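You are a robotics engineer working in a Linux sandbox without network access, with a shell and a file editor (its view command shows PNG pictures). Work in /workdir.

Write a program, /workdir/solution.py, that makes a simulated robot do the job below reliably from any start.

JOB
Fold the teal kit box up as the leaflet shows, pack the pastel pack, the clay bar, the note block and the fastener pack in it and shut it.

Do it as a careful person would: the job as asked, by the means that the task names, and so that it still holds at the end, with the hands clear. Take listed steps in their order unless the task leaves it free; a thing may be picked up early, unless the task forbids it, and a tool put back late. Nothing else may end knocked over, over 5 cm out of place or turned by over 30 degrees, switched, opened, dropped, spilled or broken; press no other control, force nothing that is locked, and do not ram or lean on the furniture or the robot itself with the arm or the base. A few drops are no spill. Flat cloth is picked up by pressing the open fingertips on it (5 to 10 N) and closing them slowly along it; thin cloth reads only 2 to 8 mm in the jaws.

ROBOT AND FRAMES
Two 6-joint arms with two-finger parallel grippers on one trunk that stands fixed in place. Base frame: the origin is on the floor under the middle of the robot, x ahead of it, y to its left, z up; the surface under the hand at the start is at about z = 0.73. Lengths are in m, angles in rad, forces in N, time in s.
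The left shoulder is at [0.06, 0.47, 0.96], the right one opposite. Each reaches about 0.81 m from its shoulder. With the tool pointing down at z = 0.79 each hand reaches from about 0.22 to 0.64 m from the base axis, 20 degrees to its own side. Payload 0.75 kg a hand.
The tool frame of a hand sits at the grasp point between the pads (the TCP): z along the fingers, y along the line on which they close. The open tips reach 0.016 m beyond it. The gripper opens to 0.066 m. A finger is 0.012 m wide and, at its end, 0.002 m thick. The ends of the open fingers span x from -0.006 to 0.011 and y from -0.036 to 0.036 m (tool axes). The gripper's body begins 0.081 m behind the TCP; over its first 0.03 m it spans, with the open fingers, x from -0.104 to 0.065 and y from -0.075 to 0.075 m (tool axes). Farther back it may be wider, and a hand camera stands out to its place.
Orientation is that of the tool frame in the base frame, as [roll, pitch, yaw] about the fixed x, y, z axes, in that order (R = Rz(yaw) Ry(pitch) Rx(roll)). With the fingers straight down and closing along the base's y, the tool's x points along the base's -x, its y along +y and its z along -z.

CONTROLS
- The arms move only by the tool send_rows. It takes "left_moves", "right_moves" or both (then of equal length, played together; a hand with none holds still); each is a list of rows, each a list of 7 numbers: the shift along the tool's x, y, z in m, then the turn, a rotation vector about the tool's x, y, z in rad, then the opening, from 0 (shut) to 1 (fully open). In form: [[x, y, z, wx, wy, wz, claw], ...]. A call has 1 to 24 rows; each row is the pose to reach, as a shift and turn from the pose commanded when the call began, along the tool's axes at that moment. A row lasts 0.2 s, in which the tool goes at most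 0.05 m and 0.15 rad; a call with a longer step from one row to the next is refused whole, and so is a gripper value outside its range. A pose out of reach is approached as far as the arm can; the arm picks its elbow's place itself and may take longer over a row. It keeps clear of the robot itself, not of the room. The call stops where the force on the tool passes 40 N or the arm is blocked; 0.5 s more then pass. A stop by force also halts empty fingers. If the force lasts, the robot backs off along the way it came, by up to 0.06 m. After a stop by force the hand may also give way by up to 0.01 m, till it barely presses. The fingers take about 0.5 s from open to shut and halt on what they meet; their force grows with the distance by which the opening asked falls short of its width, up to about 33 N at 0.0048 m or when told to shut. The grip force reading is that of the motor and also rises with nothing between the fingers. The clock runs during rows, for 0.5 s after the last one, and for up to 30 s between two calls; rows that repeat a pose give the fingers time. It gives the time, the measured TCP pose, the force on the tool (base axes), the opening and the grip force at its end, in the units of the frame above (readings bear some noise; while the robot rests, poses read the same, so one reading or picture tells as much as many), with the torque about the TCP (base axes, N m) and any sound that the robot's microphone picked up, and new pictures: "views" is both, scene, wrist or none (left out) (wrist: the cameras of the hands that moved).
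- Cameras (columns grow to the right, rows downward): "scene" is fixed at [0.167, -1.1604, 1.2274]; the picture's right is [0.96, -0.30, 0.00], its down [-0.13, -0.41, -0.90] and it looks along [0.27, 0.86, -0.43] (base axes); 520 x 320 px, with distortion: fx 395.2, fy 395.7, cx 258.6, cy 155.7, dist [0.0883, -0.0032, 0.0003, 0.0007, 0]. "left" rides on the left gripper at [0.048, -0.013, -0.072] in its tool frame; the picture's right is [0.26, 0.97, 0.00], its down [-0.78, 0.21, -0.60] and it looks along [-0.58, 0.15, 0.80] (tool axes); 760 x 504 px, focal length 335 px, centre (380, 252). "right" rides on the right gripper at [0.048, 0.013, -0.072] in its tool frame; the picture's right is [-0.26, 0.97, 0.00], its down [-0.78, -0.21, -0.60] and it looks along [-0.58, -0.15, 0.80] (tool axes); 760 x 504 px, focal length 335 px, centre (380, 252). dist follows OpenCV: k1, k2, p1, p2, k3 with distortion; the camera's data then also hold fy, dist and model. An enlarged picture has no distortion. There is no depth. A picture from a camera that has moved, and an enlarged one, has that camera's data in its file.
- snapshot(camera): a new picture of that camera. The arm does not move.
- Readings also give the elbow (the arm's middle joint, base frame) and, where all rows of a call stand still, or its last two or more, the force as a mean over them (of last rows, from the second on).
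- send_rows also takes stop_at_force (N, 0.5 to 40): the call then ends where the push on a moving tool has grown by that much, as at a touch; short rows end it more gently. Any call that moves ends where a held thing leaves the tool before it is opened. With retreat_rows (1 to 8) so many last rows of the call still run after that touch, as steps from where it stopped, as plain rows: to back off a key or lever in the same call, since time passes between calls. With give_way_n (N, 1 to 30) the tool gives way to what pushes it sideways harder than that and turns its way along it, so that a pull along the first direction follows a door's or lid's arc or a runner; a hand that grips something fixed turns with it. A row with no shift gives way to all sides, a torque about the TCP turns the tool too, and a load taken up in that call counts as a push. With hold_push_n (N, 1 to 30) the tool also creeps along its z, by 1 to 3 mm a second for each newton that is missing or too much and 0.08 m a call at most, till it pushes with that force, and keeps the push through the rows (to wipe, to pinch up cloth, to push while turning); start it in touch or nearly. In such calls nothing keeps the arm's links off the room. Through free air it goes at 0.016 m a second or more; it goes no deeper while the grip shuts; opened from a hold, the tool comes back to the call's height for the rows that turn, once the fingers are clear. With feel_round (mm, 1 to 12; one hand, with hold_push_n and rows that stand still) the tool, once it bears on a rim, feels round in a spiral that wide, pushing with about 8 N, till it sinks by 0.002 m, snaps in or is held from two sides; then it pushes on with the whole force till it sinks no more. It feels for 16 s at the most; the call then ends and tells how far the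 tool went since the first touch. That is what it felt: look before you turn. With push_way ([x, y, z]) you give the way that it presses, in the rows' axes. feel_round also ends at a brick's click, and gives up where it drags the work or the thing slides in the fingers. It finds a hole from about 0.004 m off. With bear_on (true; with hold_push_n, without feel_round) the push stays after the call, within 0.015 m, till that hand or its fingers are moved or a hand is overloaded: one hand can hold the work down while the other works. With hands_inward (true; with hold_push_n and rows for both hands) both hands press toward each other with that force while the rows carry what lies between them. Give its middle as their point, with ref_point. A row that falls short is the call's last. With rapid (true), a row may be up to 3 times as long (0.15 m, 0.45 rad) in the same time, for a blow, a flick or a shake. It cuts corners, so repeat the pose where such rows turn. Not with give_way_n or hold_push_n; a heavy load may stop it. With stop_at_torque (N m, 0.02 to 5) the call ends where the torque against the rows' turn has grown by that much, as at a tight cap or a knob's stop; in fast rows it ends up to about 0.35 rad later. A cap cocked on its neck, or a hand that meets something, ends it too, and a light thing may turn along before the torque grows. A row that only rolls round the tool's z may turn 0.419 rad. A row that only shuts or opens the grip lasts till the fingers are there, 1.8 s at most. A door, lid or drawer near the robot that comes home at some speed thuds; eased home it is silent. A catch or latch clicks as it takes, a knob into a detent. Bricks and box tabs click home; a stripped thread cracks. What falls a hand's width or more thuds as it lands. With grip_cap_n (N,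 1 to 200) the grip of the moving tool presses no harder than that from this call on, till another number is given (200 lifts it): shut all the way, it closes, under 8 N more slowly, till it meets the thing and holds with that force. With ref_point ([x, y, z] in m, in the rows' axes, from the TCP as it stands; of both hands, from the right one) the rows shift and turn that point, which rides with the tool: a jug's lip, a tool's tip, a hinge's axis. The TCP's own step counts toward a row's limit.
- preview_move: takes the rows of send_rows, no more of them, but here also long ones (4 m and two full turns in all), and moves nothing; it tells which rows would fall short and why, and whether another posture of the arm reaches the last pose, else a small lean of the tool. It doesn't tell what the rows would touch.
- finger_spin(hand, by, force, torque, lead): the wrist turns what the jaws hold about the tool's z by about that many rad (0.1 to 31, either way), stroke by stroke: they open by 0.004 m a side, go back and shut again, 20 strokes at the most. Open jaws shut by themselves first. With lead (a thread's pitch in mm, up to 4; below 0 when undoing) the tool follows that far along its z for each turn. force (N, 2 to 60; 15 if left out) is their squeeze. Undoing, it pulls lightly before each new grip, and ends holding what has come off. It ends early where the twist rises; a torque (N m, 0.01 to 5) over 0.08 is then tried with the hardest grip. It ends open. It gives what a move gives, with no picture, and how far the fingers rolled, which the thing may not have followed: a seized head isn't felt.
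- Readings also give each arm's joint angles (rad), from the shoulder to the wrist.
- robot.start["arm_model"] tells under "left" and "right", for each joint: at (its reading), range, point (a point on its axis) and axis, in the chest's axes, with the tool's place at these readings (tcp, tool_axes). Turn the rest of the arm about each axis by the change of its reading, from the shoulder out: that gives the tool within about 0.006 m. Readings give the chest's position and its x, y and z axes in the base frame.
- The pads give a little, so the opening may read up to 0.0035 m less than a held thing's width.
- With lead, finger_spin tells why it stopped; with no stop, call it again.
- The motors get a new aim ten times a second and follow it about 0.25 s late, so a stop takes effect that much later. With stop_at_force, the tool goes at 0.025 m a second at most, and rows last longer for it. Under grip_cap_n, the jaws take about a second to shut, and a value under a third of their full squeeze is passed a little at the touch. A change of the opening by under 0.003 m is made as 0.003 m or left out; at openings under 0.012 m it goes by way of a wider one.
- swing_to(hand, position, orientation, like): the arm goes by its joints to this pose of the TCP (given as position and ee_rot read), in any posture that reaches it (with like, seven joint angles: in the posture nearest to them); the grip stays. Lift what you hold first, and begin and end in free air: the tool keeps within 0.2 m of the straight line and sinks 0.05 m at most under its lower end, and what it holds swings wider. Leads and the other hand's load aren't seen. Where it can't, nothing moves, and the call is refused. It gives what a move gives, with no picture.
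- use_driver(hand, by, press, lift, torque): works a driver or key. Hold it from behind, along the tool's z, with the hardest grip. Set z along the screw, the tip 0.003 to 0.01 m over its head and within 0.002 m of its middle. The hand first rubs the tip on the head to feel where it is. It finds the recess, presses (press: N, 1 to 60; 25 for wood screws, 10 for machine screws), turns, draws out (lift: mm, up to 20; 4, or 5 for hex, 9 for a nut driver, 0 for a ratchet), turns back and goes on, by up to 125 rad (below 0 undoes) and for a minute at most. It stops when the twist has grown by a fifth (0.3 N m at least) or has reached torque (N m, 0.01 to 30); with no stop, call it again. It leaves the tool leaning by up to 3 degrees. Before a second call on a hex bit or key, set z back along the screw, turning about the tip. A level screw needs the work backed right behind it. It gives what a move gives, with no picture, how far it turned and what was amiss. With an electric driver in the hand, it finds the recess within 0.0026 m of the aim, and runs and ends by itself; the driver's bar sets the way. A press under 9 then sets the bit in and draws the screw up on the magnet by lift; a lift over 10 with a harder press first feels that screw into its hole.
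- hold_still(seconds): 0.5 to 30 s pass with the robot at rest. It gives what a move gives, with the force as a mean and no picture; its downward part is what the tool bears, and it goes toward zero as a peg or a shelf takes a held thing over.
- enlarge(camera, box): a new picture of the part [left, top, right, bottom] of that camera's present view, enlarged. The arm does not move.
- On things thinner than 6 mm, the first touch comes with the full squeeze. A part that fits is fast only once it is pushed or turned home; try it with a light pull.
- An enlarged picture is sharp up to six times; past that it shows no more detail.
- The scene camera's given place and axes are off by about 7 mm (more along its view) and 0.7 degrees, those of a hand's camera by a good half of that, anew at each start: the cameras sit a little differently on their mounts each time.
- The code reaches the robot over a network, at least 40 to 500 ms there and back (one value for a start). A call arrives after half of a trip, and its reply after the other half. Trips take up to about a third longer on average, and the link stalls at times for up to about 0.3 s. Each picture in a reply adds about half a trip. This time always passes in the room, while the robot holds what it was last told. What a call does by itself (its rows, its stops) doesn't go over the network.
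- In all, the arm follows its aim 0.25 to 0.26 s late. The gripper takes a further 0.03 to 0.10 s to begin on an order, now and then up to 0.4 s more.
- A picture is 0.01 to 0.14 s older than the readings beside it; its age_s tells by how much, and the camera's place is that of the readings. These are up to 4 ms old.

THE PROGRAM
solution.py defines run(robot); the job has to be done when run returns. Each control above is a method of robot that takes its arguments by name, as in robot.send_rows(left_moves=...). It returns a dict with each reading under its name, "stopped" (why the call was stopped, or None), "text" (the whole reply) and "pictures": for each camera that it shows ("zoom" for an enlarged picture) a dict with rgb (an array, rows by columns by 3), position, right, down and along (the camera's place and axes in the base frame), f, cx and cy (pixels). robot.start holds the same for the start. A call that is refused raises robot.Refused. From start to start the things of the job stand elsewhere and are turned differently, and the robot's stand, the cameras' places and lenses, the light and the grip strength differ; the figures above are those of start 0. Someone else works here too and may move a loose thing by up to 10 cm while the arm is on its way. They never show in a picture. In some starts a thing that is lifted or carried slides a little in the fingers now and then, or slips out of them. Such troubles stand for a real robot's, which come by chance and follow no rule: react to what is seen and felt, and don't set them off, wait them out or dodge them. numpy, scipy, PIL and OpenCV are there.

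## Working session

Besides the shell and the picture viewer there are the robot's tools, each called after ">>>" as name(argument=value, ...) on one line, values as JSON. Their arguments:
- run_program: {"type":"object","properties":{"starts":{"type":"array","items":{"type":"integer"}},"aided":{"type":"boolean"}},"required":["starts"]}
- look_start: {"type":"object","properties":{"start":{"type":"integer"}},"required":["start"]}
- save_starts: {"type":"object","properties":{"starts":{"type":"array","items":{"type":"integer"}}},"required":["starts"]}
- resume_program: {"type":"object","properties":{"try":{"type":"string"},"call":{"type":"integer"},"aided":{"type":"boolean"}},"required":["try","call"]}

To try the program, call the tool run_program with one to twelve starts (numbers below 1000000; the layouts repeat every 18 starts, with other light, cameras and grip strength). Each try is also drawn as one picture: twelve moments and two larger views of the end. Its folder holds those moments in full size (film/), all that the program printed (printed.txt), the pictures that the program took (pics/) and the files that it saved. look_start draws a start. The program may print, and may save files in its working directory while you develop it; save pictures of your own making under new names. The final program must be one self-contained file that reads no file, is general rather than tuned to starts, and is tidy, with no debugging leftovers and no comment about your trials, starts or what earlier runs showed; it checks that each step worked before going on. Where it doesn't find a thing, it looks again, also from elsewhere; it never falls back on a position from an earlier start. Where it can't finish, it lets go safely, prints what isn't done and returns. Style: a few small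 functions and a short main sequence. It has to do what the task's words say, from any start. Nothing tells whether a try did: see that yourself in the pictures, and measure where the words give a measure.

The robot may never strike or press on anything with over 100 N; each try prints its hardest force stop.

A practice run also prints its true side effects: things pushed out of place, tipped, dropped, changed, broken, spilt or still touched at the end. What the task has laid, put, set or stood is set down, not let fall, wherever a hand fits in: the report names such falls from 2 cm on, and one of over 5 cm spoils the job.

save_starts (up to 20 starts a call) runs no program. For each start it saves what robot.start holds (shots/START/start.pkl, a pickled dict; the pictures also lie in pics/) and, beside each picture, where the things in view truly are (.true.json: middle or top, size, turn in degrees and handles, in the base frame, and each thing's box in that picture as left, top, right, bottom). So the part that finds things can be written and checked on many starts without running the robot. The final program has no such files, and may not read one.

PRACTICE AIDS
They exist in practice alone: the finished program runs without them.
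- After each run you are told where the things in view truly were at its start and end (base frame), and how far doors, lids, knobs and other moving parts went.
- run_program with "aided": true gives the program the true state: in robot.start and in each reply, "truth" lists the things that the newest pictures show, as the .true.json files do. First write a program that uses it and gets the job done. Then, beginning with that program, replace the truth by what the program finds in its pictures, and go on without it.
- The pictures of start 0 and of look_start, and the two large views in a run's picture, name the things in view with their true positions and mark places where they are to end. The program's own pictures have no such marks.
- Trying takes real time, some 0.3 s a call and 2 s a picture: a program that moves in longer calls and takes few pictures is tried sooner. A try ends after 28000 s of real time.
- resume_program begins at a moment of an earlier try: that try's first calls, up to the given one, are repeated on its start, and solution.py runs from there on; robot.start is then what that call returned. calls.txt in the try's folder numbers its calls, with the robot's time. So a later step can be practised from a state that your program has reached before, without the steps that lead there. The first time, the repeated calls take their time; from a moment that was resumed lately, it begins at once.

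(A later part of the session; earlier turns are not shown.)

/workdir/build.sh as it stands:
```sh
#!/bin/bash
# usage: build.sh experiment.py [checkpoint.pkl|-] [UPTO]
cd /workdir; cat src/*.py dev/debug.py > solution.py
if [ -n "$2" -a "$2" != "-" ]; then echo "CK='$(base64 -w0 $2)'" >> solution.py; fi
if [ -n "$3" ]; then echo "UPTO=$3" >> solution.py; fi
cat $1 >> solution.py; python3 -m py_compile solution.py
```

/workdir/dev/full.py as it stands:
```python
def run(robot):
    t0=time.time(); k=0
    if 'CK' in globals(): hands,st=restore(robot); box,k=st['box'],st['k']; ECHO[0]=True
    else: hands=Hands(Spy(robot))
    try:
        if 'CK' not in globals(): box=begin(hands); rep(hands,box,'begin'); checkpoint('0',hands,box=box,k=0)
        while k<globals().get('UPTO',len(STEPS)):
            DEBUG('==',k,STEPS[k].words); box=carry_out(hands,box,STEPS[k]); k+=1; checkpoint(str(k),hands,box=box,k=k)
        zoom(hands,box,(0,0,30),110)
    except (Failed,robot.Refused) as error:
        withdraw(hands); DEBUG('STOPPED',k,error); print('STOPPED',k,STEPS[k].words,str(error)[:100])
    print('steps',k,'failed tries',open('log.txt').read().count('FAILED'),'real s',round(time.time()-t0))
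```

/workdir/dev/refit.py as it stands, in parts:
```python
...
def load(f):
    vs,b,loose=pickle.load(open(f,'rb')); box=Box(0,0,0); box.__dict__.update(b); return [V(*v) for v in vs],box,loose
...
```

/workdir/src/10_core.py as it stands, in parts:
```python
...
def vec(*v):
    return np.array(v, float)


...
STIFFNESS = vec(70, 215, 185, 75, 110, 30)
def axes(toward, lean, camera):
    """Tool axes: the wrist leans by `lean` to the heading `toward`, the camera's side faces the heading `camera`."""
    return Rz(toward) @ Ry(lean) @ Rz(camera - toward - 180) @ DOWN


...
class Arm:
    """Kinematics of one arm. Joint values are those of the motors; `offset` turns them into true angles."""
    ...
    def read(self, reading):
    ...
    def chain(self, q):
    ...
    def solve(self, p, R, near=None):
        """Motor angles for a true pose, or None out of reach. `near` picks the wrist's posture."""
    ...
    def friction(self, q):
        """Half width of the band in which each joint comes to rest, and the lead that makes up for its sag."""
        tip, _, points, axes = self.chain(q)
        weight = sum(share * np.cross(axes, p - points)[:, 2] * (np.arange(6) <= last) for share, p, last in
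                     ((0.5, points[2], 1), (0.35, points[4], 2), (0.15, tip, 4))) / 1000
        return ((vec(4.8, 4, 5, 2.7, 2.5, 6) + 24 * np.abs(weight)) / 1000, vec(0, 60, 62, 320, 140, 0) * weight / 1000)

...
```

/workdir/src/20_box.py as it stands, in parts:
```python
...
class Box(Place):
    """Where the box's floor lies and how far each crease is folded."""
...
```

```bash
cd /workdir && time python3 dev/sweep.py "range(18)" 2>&1 | cut -c1-170 | grep -v "left lean [0-9]* flip 0$" | awk '{a[$0]++; if(a[$0]==1) print}' | head -120
```

```text
--- layout 0 edge -16 easel -346
0 fold up the right side : l.fastener=-1@[324,-125,734] at 314,-160
1 fold up the left side : hands=-3@[299,-63,742] f+/table=2
2 turn in the left front ear :  at 379,-109
4 crease the front wall : hands=-6@[297,-124,740] rail/o.mount=12
5 raise the front wall : r.plat=-4@[259,-151,762]
6 lock the front wall : r.plat=-4@[240,-151,778] hands=-12@[352,-74,840] f-/table=6 singular right
7 turn in the left back ear :  at 333,-121
15 pack the note block :  right lean 11 flip 0
--- layout 1 edge -56 easel -402
0 fold up the right side :  at 314,-199
1 fold up the left side : hands=-3@[299,-103,742] f+/table=2
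2 turn in the left front ear :  at 379,-149
4 crease the front wall : hands=-6@[297,-164,740] rail/o.mount=12
5 raise the front wall : r.plat=-4@[265,-191,762]
6 lock the front wall : r.plat=-4@[240,-191,778] hands=-5@[347,-106,838] f-/table=6 jump right [ 325. -189.  752.] singular right
7 turn in the left back ear :  at 333,-166
11 fold the right wing :  at 333,-148
17 pack the fastener pack :  right lean 11 flip 0
--- layout 2 edge 34 easel -296
0 fold up the right side :  at 314,-127
1 fold up the left side : hands=-3@[299,-31,742] f+/table=2
2 turn in the left front ear :  at 379,-104
4 crease the front wall : r.easel=-7@[433,-215,888] hands=-6@[297,-119,740] rail/o.mount=12
5 raise the front wall : r.plat=-4@[259,-146,762]
6 lock the front wall : r.plat=-4@[240,-146,778] hands=-12@[352,-69,840] f-/table=6 singular right
7 turn in the left back ear :  at 333,-102
12 fold the left wing : hands=-2@[287,52,917] rail/o.rail=15
--- layout 3 edge 47 easel -283
4 crease the front wall : r.easel=-13@[433,-215,888] hands=-6@[297,-119,740] rail/o.mount=12
10 raise the back wall : r.easel=-9@[484,-247,956]
19 shut the lid : r.easel=-6@[455,-222,958]
--- layout 4 edge 33 easel -297
4 crease the front wall : r.easel=-5@[433,-215,888] hands=-6@[297,-119,740] rail/o.mount=12
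--- layout 5 edge 12 easel -351
0 fold up the right side :  at 314,-132
1 fold up the left side : hands=-3@[299,-35,742] f+/table=2
5 raise the front wall : r.plat=-4@[259,-152,762]
7 turn in the left back ear :  at 333,-112
--- layout 6 edge 27 easel -303
4 crease the front wall : hands=-6@[297,-119,740] rail/o.mount=12
--- layout 7 edge 45 easel -298
4 crease the front wall : r.easel=-4@[433,-215,888] hands=-6@[297,-119,740] rail/o.mount=12
--- layout 8 edge 53 easel -285
0 fold up the right side : r.easel=-1@[314,-250,735] singular left
1 fold up the left side : hands=-3@[299,-45,742] f+/table=2
10 raise the back wall : r.easel=-7@[484,-247,956]
--- layout 9 edge -17 easel -347
0 fold up the right side :  at 314,-154
1 fold up the left side : hands=-3@[299,-58,742] f+/table=2
2 turn in the left front ear :  at 379,-110
4 crease the front wall : hands=-6@[297,-125,740] rail/o.mount=12
5 raise the front wall : r.plat=-4@[265,-153,762]
6 lock the front wall : r.plat=-4@[240,-152,778] hands=-12@[352,-75,840] f-/table=6 singular right
7 turn in the left back ear :  at 333,-134
11 fold the right wing :  at 333,-111
--- layout 10 edge -12 easel -342
0 fold up the right side :  at 314,-152
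1 fold up the left side : hands=-3@[299,-56,742] f+/table=2
2 turn in the left front ear :  at 379,-105
4 crease the front wall : hands=-6@[297,-120,740] rail/o.mount=12
5 raise the front wall : r.plat=-4@[265,-148,762]
6 lock the front wall : r.plat=-4@[240,-147,778] hands=-12@[352,-70,840] f-/table=6 singular right
7 turn in the left back ear :  at 333,-126
11 fold the right wing :  at 333,-107
12 fold the left wing : hands=-0@[283,27,899] rail/o.rail=15
--- layout 11 edge 47 easel -288
10 raise the back wall : r.easel=-4@[484,-247,956]
19 shut the lid : r.easel=-4@[455,-222,958]
--- layout 12 edge -8 easel -338
0 fold up the right side :  at 314,-143
1 fold up the left side : hands=-3@[299,-46,742] f+/table=2
7 turn in the left back ear :  at 333,-127
11 fold the right wing :  at 333,-102
--- layout 13 edge -5 easel -335
0 fold up the right side :  at 314,-144
1 fold up the left side : hands=-3@[299,-48,742] f+/table=2
--- layout 14 edge 12 easel -318
0 fold up the right side : l.fastener=-1@[324,-93,734] at 314,-128
1 fold up the left side : hands=-3@[299,-32,742] f+/table=2
7 turn in the left back ear :  at 333,-105
12 fold the left wing : hands=-1@[283,28,899] rail/o.rail=14
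--- layout 15 edge 1 easel -346
0 fold up the right side : l.fastener=-0@[324,-107,734] at 314,-142
--- layout 16 edge -1 easel -331
0 fold up the right side :  at 314,-145
1 fold up the left side : hands=-3@[299,-49,742] f+/table=2
7 turn in the left back ear :  at 333,-120
--- layout 17 edge 34 easel -296
4 crease the front wall : r.easel=-6@[433,-215,888] hands=-6@[297,-119,740] rail/o.mount=12
real	0m21.648s
user	0m21.683s
sys	0m0.055s
```

```bash
cd /workdir && ./build.sh dev/full.py
```

```text
(no output)
```

>>> run_program(starts=[0,1,3,5], aided=true)

```text
start 0: the program ran to its end; ended at 896 s after 568 calls; force stops 0; side effects: none; picture: runs/064_start0/film.png
truly, at the start (base frame, m): teal kit box middle [0.286, -0.163, 0.731], turned -79.0 degrees; pastel pack middle [0.393, 0.124, 0.747], turned -90.0 degrees; teal kit box inside top [0.288, -0.163, 0.733], turned -79.0 degrees; clay bar middle [0.303, 0.124, 0.748], turned -90.0 degrees; note block middle [0.394, 0.021, 0.747], turned -90.0 degrees; fastener pack middle [0.304, 0.021, 0.748], turned -90.0 degrees; school goods board middle [0.349, 0.079, 0.734], turned -90.0 degrees; teal kit box back wall middle [0.373, -0.147, 0.731], turned to -0.0 degrees (shut 90.0, open 0.0); teal kit box right back ear middle [0.392, -0.248, 0.731], turned to 0.0 degrees (shut 90.0, open 0.0); teal kit box right side middle [0.306, -0.265, 0.731], turned to 0.0 degrees (shut 90.0, open 0.0); teal kit box lid middle [0.455, -0.131, 0.731], turned to -0.0 degrees (shut 90.0, open 0.0); teal kit box right lid wing middle [0.475, -0.222, 0.731], turned to 0.0 degrees (shut 90.0, open 0.0); teal kit box left back ear middle [0.353, -0.046, 0.731], turned to 0.0 degrees (shut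 90.0, open 0.0); teal kit box left lid wing middle [0.44, -0.039, 0.731], turned to 0.0 degrees (shut 90.0, open 0.0); teal kit box left side middle [0.267, -0.062, 0.731], turned to 0.0 degrees (shut 90.0, open 0.0); teal kit box front wall middle [0.2, -0.18, 0.731], turned to -0.0 degrees (shut 90.0, open 0.0)
truly, at the end (base frame, m): teal kit box middle [0.378, -0.1, 0.732], turned -90.0 degrees; pastel pack middle [0.393, 0.125, 0.747], turned -90.0 degrees; teal kit box inside top [0.38, -0.1, 0.733], turned -90.0 degrees; clay bar middle [0.303, 0.125, 0.748], turned -90.0 degrees; note block middle [0.394, 0.022, 0.747], turned -90.0 degrees; fastener pack middle [0.304, 0.022, 0.748], turned -90.0 degrees; teal kit box inner wall middle [0.248, -0.101, 0.763], turned to 0.2 degrees (shut 90.0, open 0.0); teal kit box left front ear middle [0.313, -0.039, 0.76], turned to 87.0 degrees (shut 90.0, open 0.0); teal kit box wall top middle [0.27, -0.101, 0.752], turned to 0.5 degrees (shut 90.0, open 0.0); teal kit box right front ear middle [0.315, -0.156, 0.754], turned to 88.1 degrees (shut 90.0, open 0.0); teal kit box front wall middle [0.292, -0.101, 0.741], turned to 26.4 degrees (shut 90.0, open 0.0); teal kit box left side middle [0.378, -0.012, 0.752], turned to 72.9 degrees (shut 90.0, open 0.0); teal kit box right side middle [0.379, -0.182, 0.753], turned to 87.3 degrees (shut 90.0, open 0.0); school goods board middle [0.348, 0.08, 0.734], turned -90.0 degrees; teal kit box left back ear middle [0.465, -0.007, 0.751], turned to -11.7 degrees (shut 90.0, open 0.0); teal kit box right back ear middle [0.466, -0.187, 0.753], turned to -12.9 degrees (shut 90.0, open 0.0)
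truly, parts that move: teal kit box back wall turns from 90 (shut) to 0 (open) degrees: -0 at the start, -1.2 to 0.4 on the way, 0 at the end; teal kit box right back ear turns from 90 (shut) to 0 (open) degrees: 0 at the start, -28 to 0.2 on the way, -12.9 at the end; teal kit box right side turns from 90 (shut) to 0 (open) degrees: 0 at the start, 0 to 146.6 on the way, 87.3 at the end; teal kit box lid turns from 90 (shut) to 0 (open) degrees: -0 at the start, -0.3 to 2.1 on the way, -0 at the end; teal kit box right lid wing turns from 90 (shut) to 0 (open) degrees: 0 at the start, 0 to 0.4 on the way, 0.4 at the end; teal kit box left back ear turns from 90 (shut) to 0 (open) degrees: 0 at the start, -26.6 to 0.4 on the way, -11.7 at the end; teal kit box left lid wing turns from 90 (shut) to 0 (open) degrees: 0 at the start, -0.2 to 0.3 on the way, 0.1 at the end; teal kit box left side turns from 90 (shut) to 0 (open) degrees: 0 at the start, 0 to 145.5 on the way, 72.9 at the end
STOPPED 5 raise the front wall the left hand fell short
steps 5 failed tries 6 real s 526

start 1: the program ran to its end; ended at 1038 s after 597 calls; force stops 0; side effects: none; picture: runs/064_start1/film.png
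truly, at the start (base frame, m): teal kit box middle [0.364, -0.257, 0.731], turned -78.0 degrees; pastel pack middle [0.427, 0.095, 0.747], turned -85.0 degrees; teal kit box inside top [0.366, -0.256, 0.733], turned -78.0 degrees; clay bar middle [0.338, 0.087, 0.748], turned -85.0 degrees; note block middle [0.437, -0.007, 0.747], turned -85.0 degrees; fastener pack middle [0.347, -0.016, 0.748], turned -85.0 degrees; school goods board middle [0.387, 0.046, 0.734], turned -85.0 degrees; teal kit box right side middle [0.386, -0.358, 0.731], turned to 0.0 degrees (shut 90.0, open 0.0); teal kit box right back ear middle [0.471, -0.339, 0.731], turned to 0.0 degrees (shut 90.0, open 0.0); teal kit box back wall middle [0.451, -0.239, 0.731], turned to -0.0 degrees (shut 90.0, open 0.0); teal kit box right front ear middle [0.297, -0.376, 0.731], turned to -0.0 degrees (shut 90.0, open 0.0); teal kit box right lid wing middle [0.554, -0.312, 0.731], turned to 0.0 degrees (shut 90.0, open 0.0); teal kit box front wall middle [0.278, -0.275, 0.731], turned to -0.0 degrees (shut 90.0, open 0.0); teal kit box left back ear middle [0.429, -0.138, 0.731], turned to 0.0 degrees (shut 90.0, open 0.0); teal kit box lid middle [0.532, -0.222, 0.731], turned to -0.0 degrees (shut 90.0, open 0.0); teal kit box left side middle [0.343, -0.156, 0.731], turned to 0.0 degrees (shut 90.0, open 0.0)
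truly, at the end (base frame, m): teal kit box middle [0.376, -0.155, 0.732], turned -92.0 degrees; pastel pack middle [0.427, 0.095, 0.747], turned -85.0 degrees; teal kit box inside top [0.377, -0.155, 0.733], turned -92.0 degrees; clay bar middle [0.338, 0.087, 0.748], turned -85.0 degrees; note block middle [0.437, -0.007, 0.747], turned -85.0 degrees; fastener pack middle [0.347, -0.016, 0.748], turned -85.0 degrees; teal kit box inner wall middle [0.247, -0.151, 0.766], turned to -0.0 degrees (shut 90.0, open 0.0); teal kit box wall top middle [0.268, -0.152, 0.754], turned to 0.6 degrees (shut 90.0, open 0.0); teal kit box left front ear middle [0.313, -0.095, 0.757], turned to 87.3 degrees (shut 90.0, open 0.0); teal kit box front wall middle [0.29, -0.152, 0.742], turned to 28.9 degrees (shut 90.0, open 0.0); teal kit box right front ear middle [0.31, -0.208, 0.753], turned to 88.6 degrees (shut 90.0, open 0.0); teal kit box left side middle [0.378, -0.07, 0.753], turned to 81.2 degrees (shut 90.0, open 0.0); teal kit box right side middle [0.373, -0.236, 0.753], turned to 89.5 degrees (shut 90.0, open 0.0); teal kit box left back ear middle [0.466, -0.072, 0.753], turned to -1.0 degrees (shut 90.0, open 0.0); school goods board middle [0.387, 0.046, 0.734], turned -85.0 degrees; teal kit box back wall middle [0.464, -0.157, 0.732], turned to -0.0 degrees (shut 90.0, open 0.0)
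truly, parts that move: teal kit box right side turns from 90 (shut) to 0 (open) degrees: 0 at the start, 0 to 149.7 on the way, 89.5 at the end; teal kit box right back ear turns from 90 (shut) to 0 (open) degrees: 0 at the start, -41.6 to 0.2 on the way, -20.3 at the end; teal kit box back wall turns from 90 (shut) to 0 (open) degrees: -0 at the start, -2.8 to 0.3 on the way, -0 at the end; teal kit box right front ear turns from 90 (shut) to 0 (open) degrees: -0 at the start, -41.7 to 148.7 on the way, 88.6 at the end; teal kit box right lid wing turns from 90 (shut) to 0 (open) degrees: 0 at the start, 0 to 0.1 on the way, 0.1 at the end; teal kit box front wall turns from 90 (shut) to 0 (open) degrees: -0 at the start, -0.1 to 53.9 on the way, 28.9 at the end; teal kit box left back ear turns from 90 (shut) to 0 (open) degrees: 0 at the start, -7.2 to 0.3 on the way, -1 at the end; teal kit box lid turns from 90 (shut) to 0 (open) degrees: -0 at the start, -0.2 to 2.1 on the way, 0 at the end
STOPPED 5 raise the front wall the left hand cannot reach [ 421. -140.  744.]
steps 5 failed tries 8 real s 592

start 3: the program ran to its end; ended at 779 s after 475 calls; force stops 2, the hardest at 49 N; side effects: none; picture: runs/064_start3/film.png
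truly, at the start (base frame, m): teal kit box middle [0.324, -0.123, 0.731], turned -85.0 degrees; pastel pack middle [0.394, 0.191, 0.747], turned -97.0 degrees; teal kit box inside top [0.326, -0.123, 0.733], turned -85.0 degrees; clay bar middle [0.305, 0.203, 0.748], turned -97.0 degrees; note block middle [0.381, 0.089, 0.747], turned -97.0 degrees; fastener pack middle [0.292, 0.101, 0.748], turned -97.0 degrees; school goods board middle [0.344, 0.152, 0.734], turned -97.0 degrees; teal kit box left back ear middle [0.402, -0.013, 0.731], turned to 0.0 degrees (shut 90.0, open 0.0); teal kit box back wall middle [0.412, -0.115, 0.731], turned to -0.0 degrees (shut 90.0, open 0.0); teal kit box left side middle [0.314, -0.021, 0.731], turned to 0.0 degrees (shut 90.0, open 0.0); teal kit box front wall middle [0.236, -0.132, 0.731], turned to -0.0 degrees (shut 90.0, open 0.0); teal kit box right side middle [0.334, -0.226, 0.731], turned to 0.0 degrees (shut 90.0, open 0.0); teal kit box left lid wing middle [0.489, -0.014, 0.731], turned to 0.0 degrees (shut 90.0, open 0.0); teal kit box left front ear middle [0.224, -0.03, 0.731], turned to -0.0 degrees (shut 90.0, open 0.0); teal kit box right back ear middle [0.421, -0.217, 0.731], turned to 0.0 degrees (shut 90.0, open 0.0); teal kit box right front ear middle [0.244, -0.235, 0.731], turned to -0.0 degrees (shut 90.0, open 0.0)
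truly, at the end (base frame, m): teal kit box middle [0.387, -0.116, 0.731], turned -90.0 degrees; pastel pack middle [0.394, 0.191, 0.747], turned -97.0 degrees; teal kit box inside top [0.389, -0.116, 0.733], turned -90.0 degrees; clay bar middle [0.305, 0.203, 0.748], turned -97.0 degrees; note block middle [0.381, 0.089, 0.747], turned -97.0 degrees; fastener pack middle [0.292, 0.101, 0.748], turned -97.0 degrees; teal kit box inner wall middle [0.257, -0.116, 0.763], turned to -0.0 degrees (shut 90.0, open 0.0); teal kit box left front ear middle [0.323, -0.057, 0.758], turned to 87.7 degrees (shut 90.0, open 0.0); teal kit box wall top middle [0.279, -0.116, 0.752], turned to 0.4 degrees (shut 90.0, open 0.0); teal kit box front wall middle [0.301, -0.116, 0.741], turned to 26.3 degrees (shut 90.0, open 0.0); teal kit box right front ear middle [0.323, -0.171, 0.753], turned to 87.8 degrees (shut 90.0, open 0.0); teal kit box left side middle [0.387, -0.03, 0.753], turned to 77.7 degrees (shut 90.0, open 0.0); teal kit box right side middle [0.387, -0.198, 0.753], turned to 89.5 degrees (shut 90.0, open 0.0); school goods board middle [0.344, 0.152, 0.734], turned -97.0 degrees; teal kit box left back ear middle [0.475, -0.027, 0.752], turned to -9.4 degrees (shut 90.0, open 0.0); teal kit box back wall middle [0.475, -0.117, 0.732], turned to 0.0 degrees (shut 90.0, open 0.0)
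truly, parts that move: teal kit box left back ear turns from 90 (shut) to 0 (open) degrees: 0 at the start, -22.9 to 0.1 on the way, -9.4 at the end; teal kit box back wall turns from 90 (shut) to 0 (open) degrees: -0 at the start, -2.2 to 0.5 on the way, 0 at the end; teal kit box left side turns from 90 (shut) to 0 (open) degrees: 0 at the start, 0 to 144.3 on the way, 77.7 at the end; teal kit box front wall turns from 90 (shut) to 0 (open) degrees: -0 at the start, -0.1 to 53.8 on the way, 26.3 at the end; teal kit box right side turns from 90 (shut) to 0 (open) degrees: 0 at the start, 0 to 150.2 on the way, 89.5 at the end; teal kit box left lid wing turns from 90 (shut) to 0 (open) degrees: 0 at the start, -0.3 to 0.4 on the way, 0.1 at the end; teal kit box left front ear turns from 90 (shut) to 0 (open) degrees: -0 at the start, -22.9 to 148.6 on the way, 87.7 at the end; teal kit box right back ear turns from 90 (shut) to 0 (open) degrees: 0 at the start, -43.5 to 0.1 on the way, -21 at the end
STOPPED 5 raise the front wall stopped in row 3 (left hand): the force on the tool passed its limit at 49 N (the readings are from 
steps 5 failed tries 6 real s 458

start 5: the program ran to its end; ended at 192 s after 123 calls; force stops 0; side effects: none; picture: runs/064_start5/film.png
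truly, at the start (base frame, m): teal kit box middle [0.37, -0.206, 0.731], turned -65.0 degrees; pastel pack middle [0.467, 0.152, 0.747], turned -90.0 degrees; teal kit box inside top [0.372, -0.205, 0.733], turned -65.0 degrees; clay bar middle [0.377, 0.152, 0.748], turned -90.0 degrees; note block middle [0.468, 0.049, 0.747], turned -90.0 degrees; fastener pack middle [0.378, 0.049, 0.748], turned -90.0 degrees; teal kit box back wall middle [0.45, -0.168, 0.731], turned to -0.0 degrees (shut 90.0, open 0.0); teal kit box left side middle [0.326, -0.113, 0.731], turned to 0.0 degrees (shut 90.0, open 0.0); teal kit box left back ear middle [0.406, -0.076, 0.731], turned to 0.0 degrees (shut 90.0, open 0.0); teal kit box front wall middle [0.29, -0.244, 0.731], turned to -0.0 degrees (shut 90.0, open 0.0); teal kit box right side middle [0.414, -0.299, 0.731], turned to 0.0 degrees (shut 90.0, open 0.0); teal kit box wall top middle [0.268, -0.254, 0.731], turned to -0.0 degrees (shut 90.0, open 0.0); teal kit box left front ear middle [0.245, -0.152, 0.731], turned to -0.0 degrees (shut 90.0, open 0.0); teal kit box right back ear middle [0.493, -0.262, 0.731], turned to 0.0 degrees (shut 90.0, open 0.0); teal kit box lid middle [0.525, -0.133, 0.731], turned to -0.0 degrees (shut 90.0, open 0.0); teal kit box inner wall middle [0.246, -0.265, 0.731], turned to -0.0 degrees (shut 90.0, open 0.0)
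truly, at the end (base frame, m): teal kit box middle [0.37, -0.206, 0.731], turned -65.0 degrees; pastel pack middle [0.467, 0.152, 0.747], turned -90.0 degrees; teal kit box inside top [0.372, -0.205, 0.733], turned -65.0 degrees; clay bar middle [0.377, 0.152, 0.748], turned -90.0 degrees; note block middle [0.468, 0.049, 0.747], turned -90.0 degrees; fastener pack middle [0.378, 0.049, 0.748], turned -90.0 degrees; teal kit box left front ear middle [0.245, -0.152, 0.731], turned to -0.0 degrees (shut 90.0, open 0.0); teal kit box front wall middle [0.29, -0.244, 0.731], turned to -0.0 degrees (shut 90.0, open 0.0); teal kit box left side middle [0.326, -0.113, 0.731], turned to 0.0 degrees (shut 90.0, open 0.0); teal kit box wall top middle [0.268, -0.254, 0.731], turned to -0.0 degrees (shut 90.0, open 0.0); teal kit box inner wall middle [0.246, -0.265, 0.731], turned to -0.0 degrees (shut 90.0, open 0.0); teal kit box left back ear middle [0.406, -0.076, 0.731], turned to 0.0 degrees (shut 90.0, open 0.0); teal kit box right front ear middle [0.333, -0.338, 0.731], turned to -0.0 degrees (shut 90.0, open 0.0); teal kit box back wall middle [0.45, -0.168, 0.731], turned to -0.0 degrees (shut 90.0, open 0.0); teal kit box right side middle [0.414, -0.299, 0.731], turned to 0.0 degrees (shut 90.0, open 0.0); school goods board middle [0.423, 0.107, 0.734], turned -90.0 degrees
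truly, parts that move: teal kit box back wall turns from 90 (shut) to 0 (open) degrees: -0 at the start, -0 to -0 on the way, -0 at the end; teal kit box left side turns from 90 (shut) to 0 (open) degrees: 0 at the start, 0 to 0 on the way, 0 at the end; teal kit box left back ear turns from 90 (shut) to 0 (open) degrees: 0 at the start, 0 to 0 on the way, 0 at the end; teal kit box front wall turns from 90 (shut) to 0 (open) degrees: -0 at the start, -0 to -0 on the way, -0 at the end; teal kit box right side turns from 90 (shut) to 0 (open) degrees: 0 at the start, 0 to 0 on the way, 0 at the end; teal kit box wall top turns from 90 (shut) to 0 (open) degrees: -0 at the start, -0 to -0 on the way, -0 at the end; teal kit box left front ear turns from 90 (shut) to 0 (open) degrees: -0 at the start, -0 to -0 on the way, -0 at the end; teal kit box right back ear turns from 90 (shut) to 0 (open) degrees: 0 at the start, 0 to 0 on the way, 0 at the end
STOPPED 0 fold up the right side the box has been moved
steps 0 failed tries 5 real s 116
```

```bash
cd /workdir; for s in 0 1 3 5; do echo "=== $s"; grep -E "FAILED|STOPPED|appeared|^==|  !|bring|calibrated" runs/064_start$s/log.txt | cut -c1-170 | head -48; done
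```

```text
=== 0
calibrated 14 14 0.3 [ 286.1 -166.1   10.2  730.7   -1.6   -6.     3.1  -25.6  -23.7    3.1    0.1   -5.2   -1.3   -3.2    0.1   -3.7  -38.3   -3.3    0.3   52.3   45.8  
== 0 fold up the right side
  bring 285.8 -165.0 10.2 to 310 -171.6
  bring 308.4 -179.6 8.1 to 310 -169.5
  bring 311.6 -171.2 7.4 to 310 -169.3
  bring 312.8 -173.4 6.8 to 310 -169.5
  FAILED fold up the right side the box does not go where there is room to work on it
  bring 314.0 -176.3 6.1 to 310 -167.8
  bring 313.9 -169.6 6.2 to 310 -168.2
  bring 311.9 -172.1 5.5 to 310 -168.5
  bring 314.7 -173.2 4.7 to 310 -168.5
  bring 315.2 -174.9 4.5 to 310 -169.0
== 1 fold up the left side
  bring 313.5 -174.0 4.3 to 310 -169.0
  bring 313.3 -173.7 4.4 to 310 -169.1
== 2 turn in the left front ear
  bring 313.2 -174.2 4.5 to 375 -127.1
  bring 378.8 -129.2 0.0 to 375 -124.2
== 3 turn in the right front ear
  bring 379.6 -131.5 -0.1 to 375 -119.1
== 4 crease the front wall
  bring 380.6 -133.5 -0.3 to 375 -120.1
== 5 raise the front wall
  bring 383.6 -134.6 -0.5 to 375 -120.2
   ! 412 left hand out of reach, : row 3 (row 3: joint 2 at its end (1 is at the shoulder); short by 0.018 m and 0.035 rad)
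  FAILED raise the front wall the left hand fell short
  bring 368.1 -105.7 -0.7 to 375 -118.4
  bring 381.2 -121.1 0.1 to 375 -123.4
   ! 448 left hand out of reach, : row 2 (row 2: joint 2 at its end (1 is at the shoulder); short by 0.026 m and 0.052 rad)
  FAILED raise the front wall the left hand fell short
  bring 378.5 -106.4 -0.5 to 375 -120.2
  bring 380.8 -119.2 -0.3 to 375 -123.7
   ! 484 left hand out of reach, : row 1 (row 1: joint 2 at its end (1 is at the shoulder); short by 0.009 m and 0.017 rad)
  FAILED raise the front wall the left hand fell short
  bring 378.8 -107.7 -0.6 to 375 -121.4
  bring 379.2 -121.2 -0.2 to 375 -124.2
   ! 520 left hand out of reach, : row 2 (row 2: joint 2 at its end (1 is at the shoulder); short by 0.017 m and 0.035 rad)
  FAILED raise the front wall the left hand fell short
  bring 373.3 -105.2 -0.3 to 375 -120.2
  bring 379.5 -121.9 -0.2 to 375 -124.8
   ! 556 left hand out of reach, : row 2 (row 2: joint 2 at its end (1 is at the shoulder); short by 0.027 m and 0.052 rad)
  FAILED raise the front wall the left hand fell short
STOPPED 5 the left hand fell short
=== 1
calibrated 13 14 0.4 [ 367.3 -259.8   11.7  731.7    2.8    4.   -18.6  -21.7    4.8   29.1    0.6    2.7   -1.6   -4.    -0.4   -3.2   11.3   -0.4   -0.6  -60.1   -5.7  
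== 0 fold up the right side
  bring 366.0 -260.5 11.8 to 310 -212.5
  bring 325.9 -220.4 7.1 to 310 -210.2
  bring 313.1 -210.5 6.0 to 310 -211.6
  bring 313.8 -213.3 5.8 to 310 -210.4
  FAILED fold up the right side the box does not go where there is room to work on it
  bring 314.4 -213.5 5.8 to 310 -209.5
  bring 313.0 -213.5 5.5 to 310 -211.7
  bring 315.0 -214.6 5.6 to 310 -210.5
  bring 314.4 -213.9 5.5 to 310 -211.3
  FAILED fold up the right side the box does not go where there is room to work on it
  bring 313.9 -214.5 5.4 to 310 -210.5
  bring 313.1 -215.0 5.3 to 310 -210.9
  bring 314.0 -213.1 5.2 to 310 -211.3
  bring 313.3 -213.9 5.1 to 310 -211.7
  FAILED fold up the right side the box does not go where there is room to work on it
  bring 313.8 -214.1 5.0 to 310 -210.5
  bring 313.6 -214.4 4.9 to 310 -211.1
== 1 fold up the left side
  bring 314.7 -214.0 4.6 to 310 -211.7
  bring 315.3 -214.7 5.0 to 310 -210.9
== 2 turn in the left front ear
  bring 318.0 -219.8 6.0 to 375 -159.2
  bring 378.2 -159.7 -0.2 to 375 -158.6
== 3 turn in the right front ear
  bring 376.4 -158.5 -1.2 to 375 -160.4
== 4 crease the front wall
  bring 377.0 -159.7 -1.5 to 375 -159.8
== 5 raise the front wall
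  bring 378.3 -158.3 -1.7 to 375 -159.8
  FAILED raise the front wall the left hand cannot reach [ 421. -140.  744.]
  bring 378.4 -158.2 -1.7 to 375 -159.4
  FAILED raise the front wall the left hand cannot reach [ 421. -139.  744.]
  bring 378.4 -158.2 -1.7 to 375 -160.3
  FAILED raise the front wall the left hand cannot reach [ 421. -139.  744.]
  bring 378.2 -158.2 -1.6 to 375 -159.8
  FAILED raise the front wall the left hand cannot reach [ 421. -139.  744.]
  bring 378.5 -158.4 -1.7 to 375 -161.6
  FAILED raise the front wall the left hand cannot reach [ 421. -140.  744.]
STOPPED 5 the left hand cannot reach [ 421. -140.  744.]
=== 3
calibrated 14 14 0.3 [ 329.  -122.1    6.1  730.8   13.9   -5.2   -4.6  -27.9   18.1  -35.4   -2.6    0.8   -1.1   -0.3    2.1   -0.8   -1.4    0.4   -4.6   14.8  -13.2  
== 0 fold up the right side
  bring 329.0 -121.3 6.1 to 310 -125
  bring 314.8 -130.6 5.2 to 310 -125
  appeared 14
  bring 313.5 -128.0 5.0 to 310 -125
  appeared 14
  bring 313.8 -129.8 4.9 to 310 -125
  appeared 14
== 1 fold up the left side
  bring 313.2 -128.7 4.8 to 310 -125
  appeared 19
  bring 313.1 -128.7 4.8 to 310 -125
  appeared 26
  FAILED fold up the left side the box has been moved
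  bring 313.0 -128.9 4.8 to 310 -125
  appeared 11
== 2 turn in the left front ear
  bring 314.0 -128.2 5.1 to 375 -102
  appeared 11
  bring 376.6 -102.5 -0.0 to 375 -102
== 3 turn in the right front ear
  bring 375.6 -102.0 -1.4 to 375 -102
== 4 crease the front wall
  bring 377.1 -104.2 -1.9 to 375 -102
== 5 raise the front wall
  bring 378.3 -105.1 -1.9 to 375 -102
   ! 338 left hand out of reach, : row 3 (row 3: joint 2 at its end (1 is at the shoulder); short by 0.02 m and 0.035 rad)
  FAILED raise the front wall the left hand fell short
  bring 369.5 -84.3 -2.3 to 375 -102
  bring 379.7 -103.8 0.7 to 375 -102
   ! 374 stopped in row 3 (left hand): the force on the tool passed its limit at 46 N (the readings are from after the stop); the commanded
  FAILED raise the front wall stopped in row 3 (left hand): the force on the tool passed its limit at 46 N (the readings are from after the stop); the commanded pose is n
  bring 386.8 -112.2 0.8 to 375 -102
   ! 391 left hand out of reach, : row 3 (row 3: joint 2 at its end (1 is at the shoulder); short by 0.006 m and 0.017 rad)
  FAILED raise the front wall the left hand fell short
  bring 376.9 -94.0 0.7 to 375 -102
  bring 380.8 -102.9 -0.1 to 375 -102
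   ! 427 left hand out of reach, : row 3 (row 3: joint 2 at its end (1 is at the shoulder); short by 0.013 m and 0.017 rad)
  FAILED raise the front wall the left hand fell short
  bring 371.0 -65.5 -1.3 to 375 -102
  bring 378.5 -101.2 0.3 to 375 -102
   ! 463 left hand out of reach, : row 3 (row 3: joint 2 at its end (1 is at the shoulder); short by 0.024 m and 0.035 rad)
   ! 463 stopped in row 3 (left hand): the force on the tool passed its limit at 49 N (the readings are from after the stop); the commanded
  FAILED raise the front wall stopped in row 3 (left hand): the force on the tool passed its limit at 49 N (the readings are from after the stop); the commanded pose is n
STOPPED 5 stopped in row 3 (left hand): the force on the tool passed its limit at 49 N (the readings are from after the stop); the commanded pose is now the measured one
=== 5
calibrated 14 14 0.4 [ 368.3 -201.5   25.   732.6  -11.1   -1.2   13.4   52.1    7.6   57.5    4.8    1.5   -2.   -11.5   -0.7    0.7    7.6   -1.1   -8.3   17.2   17.5  
== 0 fold up the right side
  bring 367.2 -202.7 25.0 to 310 -161.3
  appeared 74
  FAILED fold up the right side the box has been moved
  bring 366.8 -202.8 25.1 to 310 -167.0
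  appeared 64
  FAILED fold up the right side the box has been moved
  bring 367.0 -202.9 25.0 to 310 -254.7
  appeared 65
  FAILED fold up the right side the box has been moved
  bring 366.9 -202.6 25.0 to 310 -255.4
  appeared 59
  FAILED fold up the right side the box has been moved
  bring 366.8 -202.9 25.0 to 310 -168.6
  appeared 64
  FAILED fold up the right side the box has been moved
STOPPED 0 the box has been moved
```

```bash
cd /workdir && cat dev/lib.py; cat > /tmp/a.py <<'EOF'
exec(open('/workdir/dev/clear.py').read())
st=pickle.load(open('/workdir/shots/7/start.pkl','rb'))
for j in st['arm_model']['left']['joints'] if 'joints' in st['arm_model']['left'] else st['arm_model']['left'].items(): print(j)
np.set_printoptions(precision=3)
a=Arm('left',st)
for Y in (-104,-120,-135,-160):
  box=Box(379,Y,0)
  for f in (0,.3,.6,1):
    pose=box.pose((42,20,4),axes(*(vec(89,29,180)+f*vec(22,5.5,66))),1.5,(0,0,-22))
    q=a.solve(pose.p,pose.R)
    if q is None: print(Y,f,None); continue
    tip,_,points,ax=a.chain(q); strain=np.cross(ax,tip-points)@pose.push/1000/STIFFNESS
    print(Y,f,q,strain,a.friction(q)[1])
EOF
python3 /tmp/a.py; sed -n '/== 5/,$p' runs/064_start3/log.txt | head -20 | cut -c1-220
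```

```text
import glob
for _f in sorted(glob.glob('/workdir/src/*.py'))+['/workdir/dev/debug.py']: exec(compile(open(_f).read(),_f,'exec'))
class Fake:
    def __init__(s,start): s.start=pickle.load(open(f'/workdir/shots/{start}/start.pkl','rb'))
def layout(s):
    import json
    t={}
    for c in ('scene','left','right'): t.update({x['name']:x for x in json.load(open(f'/workdir/shots/{s}/pics/000_{c}.true.json'))['things']})
    b=t['teal kit box']; return Box(b['centre'][0]*1000,b['centre'][1]*1000,b['yaw']+90),t
('at', [0.5606, 0.33685, 0.0, 1.4652, 0.00035, 1.3631, 0.55693])
('range', [[-3.05433, 3.05433], [-1.81514, 1.22173], [0.0, 0.0], [0.03491, 3.10669], [-3.05433, 3.05433], [-1.8326, 2.19911], [-3.05433, 3.05433]])
('point', [[0.06, 0.47, -0.048], [0.06, 0.47, 0.0], [0.06, 0.47, 0.0], [0.1916, 0.3874, 0.2634], [0.3565, 0.2839, 0.2176], [0.4389, 0.2321, 0.1947], [0.4368, 0.2334, 0.09]])
('axis', [[0.0, 0.0, -1.0], [0.5317, 0.8469, 0.0], [0.0, 0.0, 0.0], [0.5317, 0.8469, 0.0], [-0.8244, 0.5175, 0.2292], [0.5316, 0.847, -0.0003], [0.0201, -0.0123, 0.9997]])
('slides', [False, False, False, False, False, False, False])
('tcp', [0.435, 0.2346, -0.005])
('tool_axes', [[-0.9998, 0.0026, 0.0194], [0.0029, 0.9999, 0.0122], [-0.0193, 0.0123, -0.9997]])
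-104 0 [-0.887  1.153  0.773 -0.425  0.861 -0.666] [0.    0.067 0.043 0.019 0.012 0.001] [ 0.    -0.027 -0.009 -0.003 -0.001  0.   ]
-104 0.3 [-0.898  1.097  0.903 -0.43   0.728 -0.98 ] [0.    0.067 0.043 0.017 0.014 0.001] [ 0.    -0.027 -0.009 -0.003 -0.002  0.   ]
-104 0.6 [-0.913  1.053  1.007 -0.416  0.604 -1.317] [0.    0.067 0.044 0.014 0.017 0.001] [ 0.    -0.026 -0.009 -0.002 -0.002  0.   ]
-104 1 [-0.941  1.011  1.114 -0.343  0.453 -1.827] [0.    0.068 0.045 0.009 0.021 0.001] [ 0.    -0.026 -0.009 -0.001 -0.002  0.   ]
-120 0 None
-120 0.3 [-0.915  1.16   0.77  -0.392  0.784 -1.041] [0.    0.069 0.044 0.017 0.015 0.001] [ 0.    -0.027 -0.01  -0.003 -0.002  0.   ]
-120 0.6 [-0.93   1.108  0.892 -0.373  0.653 -1.38 ] [0.    0.069 0.045 0.014 0.018 0.001] [ 0.    -0.027 -0.009 -0.002 -0.002  0.   ]
-120 1 [-0.958  1.06   1.012 -0.292  0.5   -1.894] [0.    0.069 0.046 0.008 0.022 0.001] [ 0.    -0.026 -0.009 -0.001 -0.002  0.   ]
-135 0 None
-135 0.3 None
-135 0.6 [-0.946  1.17   0.764 -0.334  0.711 -1.438] [0.    0.07  0.046 0.014 0.019 0.001] [ 0.    -0.027 -0.01  -0.002 -0.002  0.   ]
-135 1 [-0.973  1.112  0.903 -0.25   0.551 -1.95 ] [0.    0.07  0.047 0.008 0.023 0.001] [ 0.    -0.027 -0.01  -0.001 -0.002  0.   ]
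-160 0 None
-160 0.3 None
-160 0.6 None
-160 1 None
== 5 raise the front wall
  bring 378.3 -105.1 -1.9 to 375 -102
   ! 338 left hand out of reach, : row 3 (row 3: joint 2 at its end (1 is at the shoulder); short by 0.02 m and 0.035 rad)
  FAILED raise the front wall the left hand fell short
  fit13: 369.5 -84.3 -2.3 front=26 RS=94 n=271/304
[348] raise the front wall:  box(-3 -2 1 y-1 t0)
  bring 369.5 -84.3 -2.3 to 375 -102
  fit14: 379.7 -103.8 0.7 RS=92 n=293/328
  bring 379.7 -103.8 0.7 to 375 -102
   ! 374 stopped in row 3 (left hand): the force on the tool passed its limit at 46 N (the readings are from after the stop); the commanded
  FAILED raise the front wall stopped in row 3 (left hand): the force on the tool passed its limit at 46 N (the readings are from after the stop); the commanded pose is now the mea
  fit15: 386.8 -112.2 0.8 front=26 n=302/347
[384] raise the front wall: front=27 LS=84 box(-3 -2 0 y-1 t0)
  bring 386.8 -112.2 0.8 to 375 -102
   ! 391 left hand out of reach, : row 3 (row 3: joint 2 at its end (1 is at the shoulder); short by 0.006 m and 0.017 rad)
  FAILED raise the front wall the left hand fell short
  fit16: 376.9 -94.0 0.7 front=25 n=262/305
[401] raise the front wall:  box(-2 -2 0 y-1 t0)
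  bring 376.9 -94.0 0.7 to 375 -102
  fit17: 380.8 -102.9 -0.1  n=301/329
```

```bash
cd /workdir && ls -t dev | head; sed -n 20,60p dev/clear.py; cat dev/c16.py
```

```text
sweep.py
c16.py
c15.py
ed.py
c14.py
c13.py
c12.py
refit.py
c11.py
c10.py
    A={k:cloud(v) for k,v in hand_solids(pose).items()}; B={}
    if box: B.update({pname(k):cloud(v) for k,v in zip(PANELS,box.solids())})
    if other: B.update({'o.'+k:cloud(v) for k,v in hand_solids(other).items()})
    B['platform']=cloud(_bx((-100,180),(-600,600),(600,833)),10)
    r={(a,b):dist(A[a],B[b]) for a in A for b in B}
    r.update({(a,'table'):A[a][0][:,2].min()-730 for a in A})
    return ' '.join(f'{a}/{b}={d:.0f}' for (a,b),d in sorted(r.items(),key=lambda t:t[1]) if d<(limit+12 if b[:2] in('o.','pl') else limit))
def render(items,name='m.png',centre=(380,-150,790),scale=1.1):
    """items: list of (box,[poses]); three orthographic views each"""
    rows=[]
    for box,poses in items:
        sol=[(v,(150,150,0)) for v in box.solids()]+[(v,c) for p,c in zip(poses,((60,60,220),(220,90,60),(60,160,60))) for v in hand_solids(p).values()]
        ims=[]
        for ax,up in (((0,-1,0),(1,0,0)),((1,0,0),(0,0,1)),((0,-1,0),(0,0,1))):
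            im=np.full((380,500,3),255,np.uint8); M=np.array([ax,-vec(*up)]).T; dep=np.cross(ax,up)
            for v,c in sorted(sol,key=lambda s:(s[0]@dep).mean()):
                h=cv2.convexHull(np.round((v-centre)@M*scale+(250,190 if up[0] else 270)).astype(np.int32)); o=im.copy(); cv2.fillConvexPoly(o,h,c); im=cv2.addWeighted(o,.35,im,.65,0); cv2.polylines(im,[h],True,c,1,cv2.LINE_AA)
            ims.append(im)
        rows.append(np.hstack(ims))
    cv2.imwrite(name,np.vstack(rows))
_EQ={}
def local_eq(gap):
    if gap not in _EQ: _EQ[gap]={k:np.unique(ConvexHull(v).equations.round(6),axis=0) for k,v in hand_solids(Pose(np.zeros(3),np.eye(3),gap)).items()}
    return _EQ[gap]
def clearance(pose,pts):
    q=(pts-pose.p)@pose.R
    return {k:(q@e[:,:3].T+e[:,3]).max(1).min() for k,e in local_eq(pose.gap).items()}
def box_pts(boxes,skip=('floor',),step=5):
    P=np.vstack([cloud(v,step)[0] for b in boxes for k,v in zip(PANELS,b.solids()) if k not in skip]); P=P[P[:,2]>737]
    return np.unique((P/2).round(),axis=0)*2
def hand_pts(poses): return np.unique((np.vstack([cloud(v,8)[0] for p in poses for v in hand_solids(p).values()])/4).round(),axis=0)*4
H=Hands(Fake(7)); L,Rr=H.left,H.right
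def reach(arm,poses):
    """least elbow margin along the poses (None: unreachable)"""
    q=None; m=9
    for p in poses:
        q2=arm.solve(p.p,p.R,q)
        if q2 is None or (q is not None and np.abs(q2-q).max()>1.2): return None
        q=q2; m=min(m,q[2])
    return m
def span(arm,p): return np.linalg.norm(p.p-p.R@(TIP+vec(0,0,199.8))-arm.shoulder)
exec(open('/workdir/dev/clear.py').read())
F={('side',1):88,('side',-1):88,('front ear',1):89,('front ear',-1):89}
b=Box(379,-106,0,folds=F); arc=Arc(b,(-66.5,-42),180,90.5,260,tilt=16)
P=[arc.pose(a,15,np.interp(a,(50,98),(2,15)),66) for a in (60,80,94)]
st=[((89,10,10),50),((89,30,13),60),((88,50,13),60),((87,67,13),60),((87,84,13),60),((88,96,17),60)]
P+=[on_inner_wall(b,f,34,18,g) for f,g in st]
for inner,lean,radius in ((30,12,37),(44,5,41),(56,-3,43)):
    far=b.local(on_inner_wall(b,(90,96,inner),radius,0,0).p); P.append(on_inner_wall(b,(90,96,inner),radius,lean,(far[0]+68)/cos(lean)+3))
HP=hand_pts(P)
states=[(a,0,0) for a in (70,80,90,94)]+[f for f,_ in st]+[(90,96,30),(90,96,56)]
PP=box_pts([b.folded(dict(zip(('front','top','inner'),f))) for f in states],skip=[k for k in PANELS if k not in('inner','top')],step=4)
WP=box_pts([b.folded({('back ear',1):-15})],skip=[k for k in PANELS if k not in(('side',1),('back ear',1))],step=4)
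out=[]
for u in (20,28,36,44):
 for v in (0,10,20,30):
  for t in range(80,126,9):
   for l in (30,34,38,42,46):
    for c in range(-180,180,15):
        R=axes(t,l,c); h=b.pose((u,v,4),R,1.5)
        if not L.reaches(Box(379,-149,0).pose((u,v,4),R,1.5)) or not L.reaches(h) or abs(L.solve(h.p,h.R)[4])<.3: continue
        w=min(clearance(h,WP).values())
        if w<-6: continue
        p=min(clearance(h,PP).values())
        if p<0: continue
        k=min(clearance(h,HP).values())
        out.append((round(min(p,w+6,k-6),1),(u,v),(t,l,c),round(p),round(w),round(k),bool(L.reaches(Box(379,-149,0).pose((u,v,4),R,1.5)))))
out.sort(reverse=True)
for o in out[:14]: print(*o)
```

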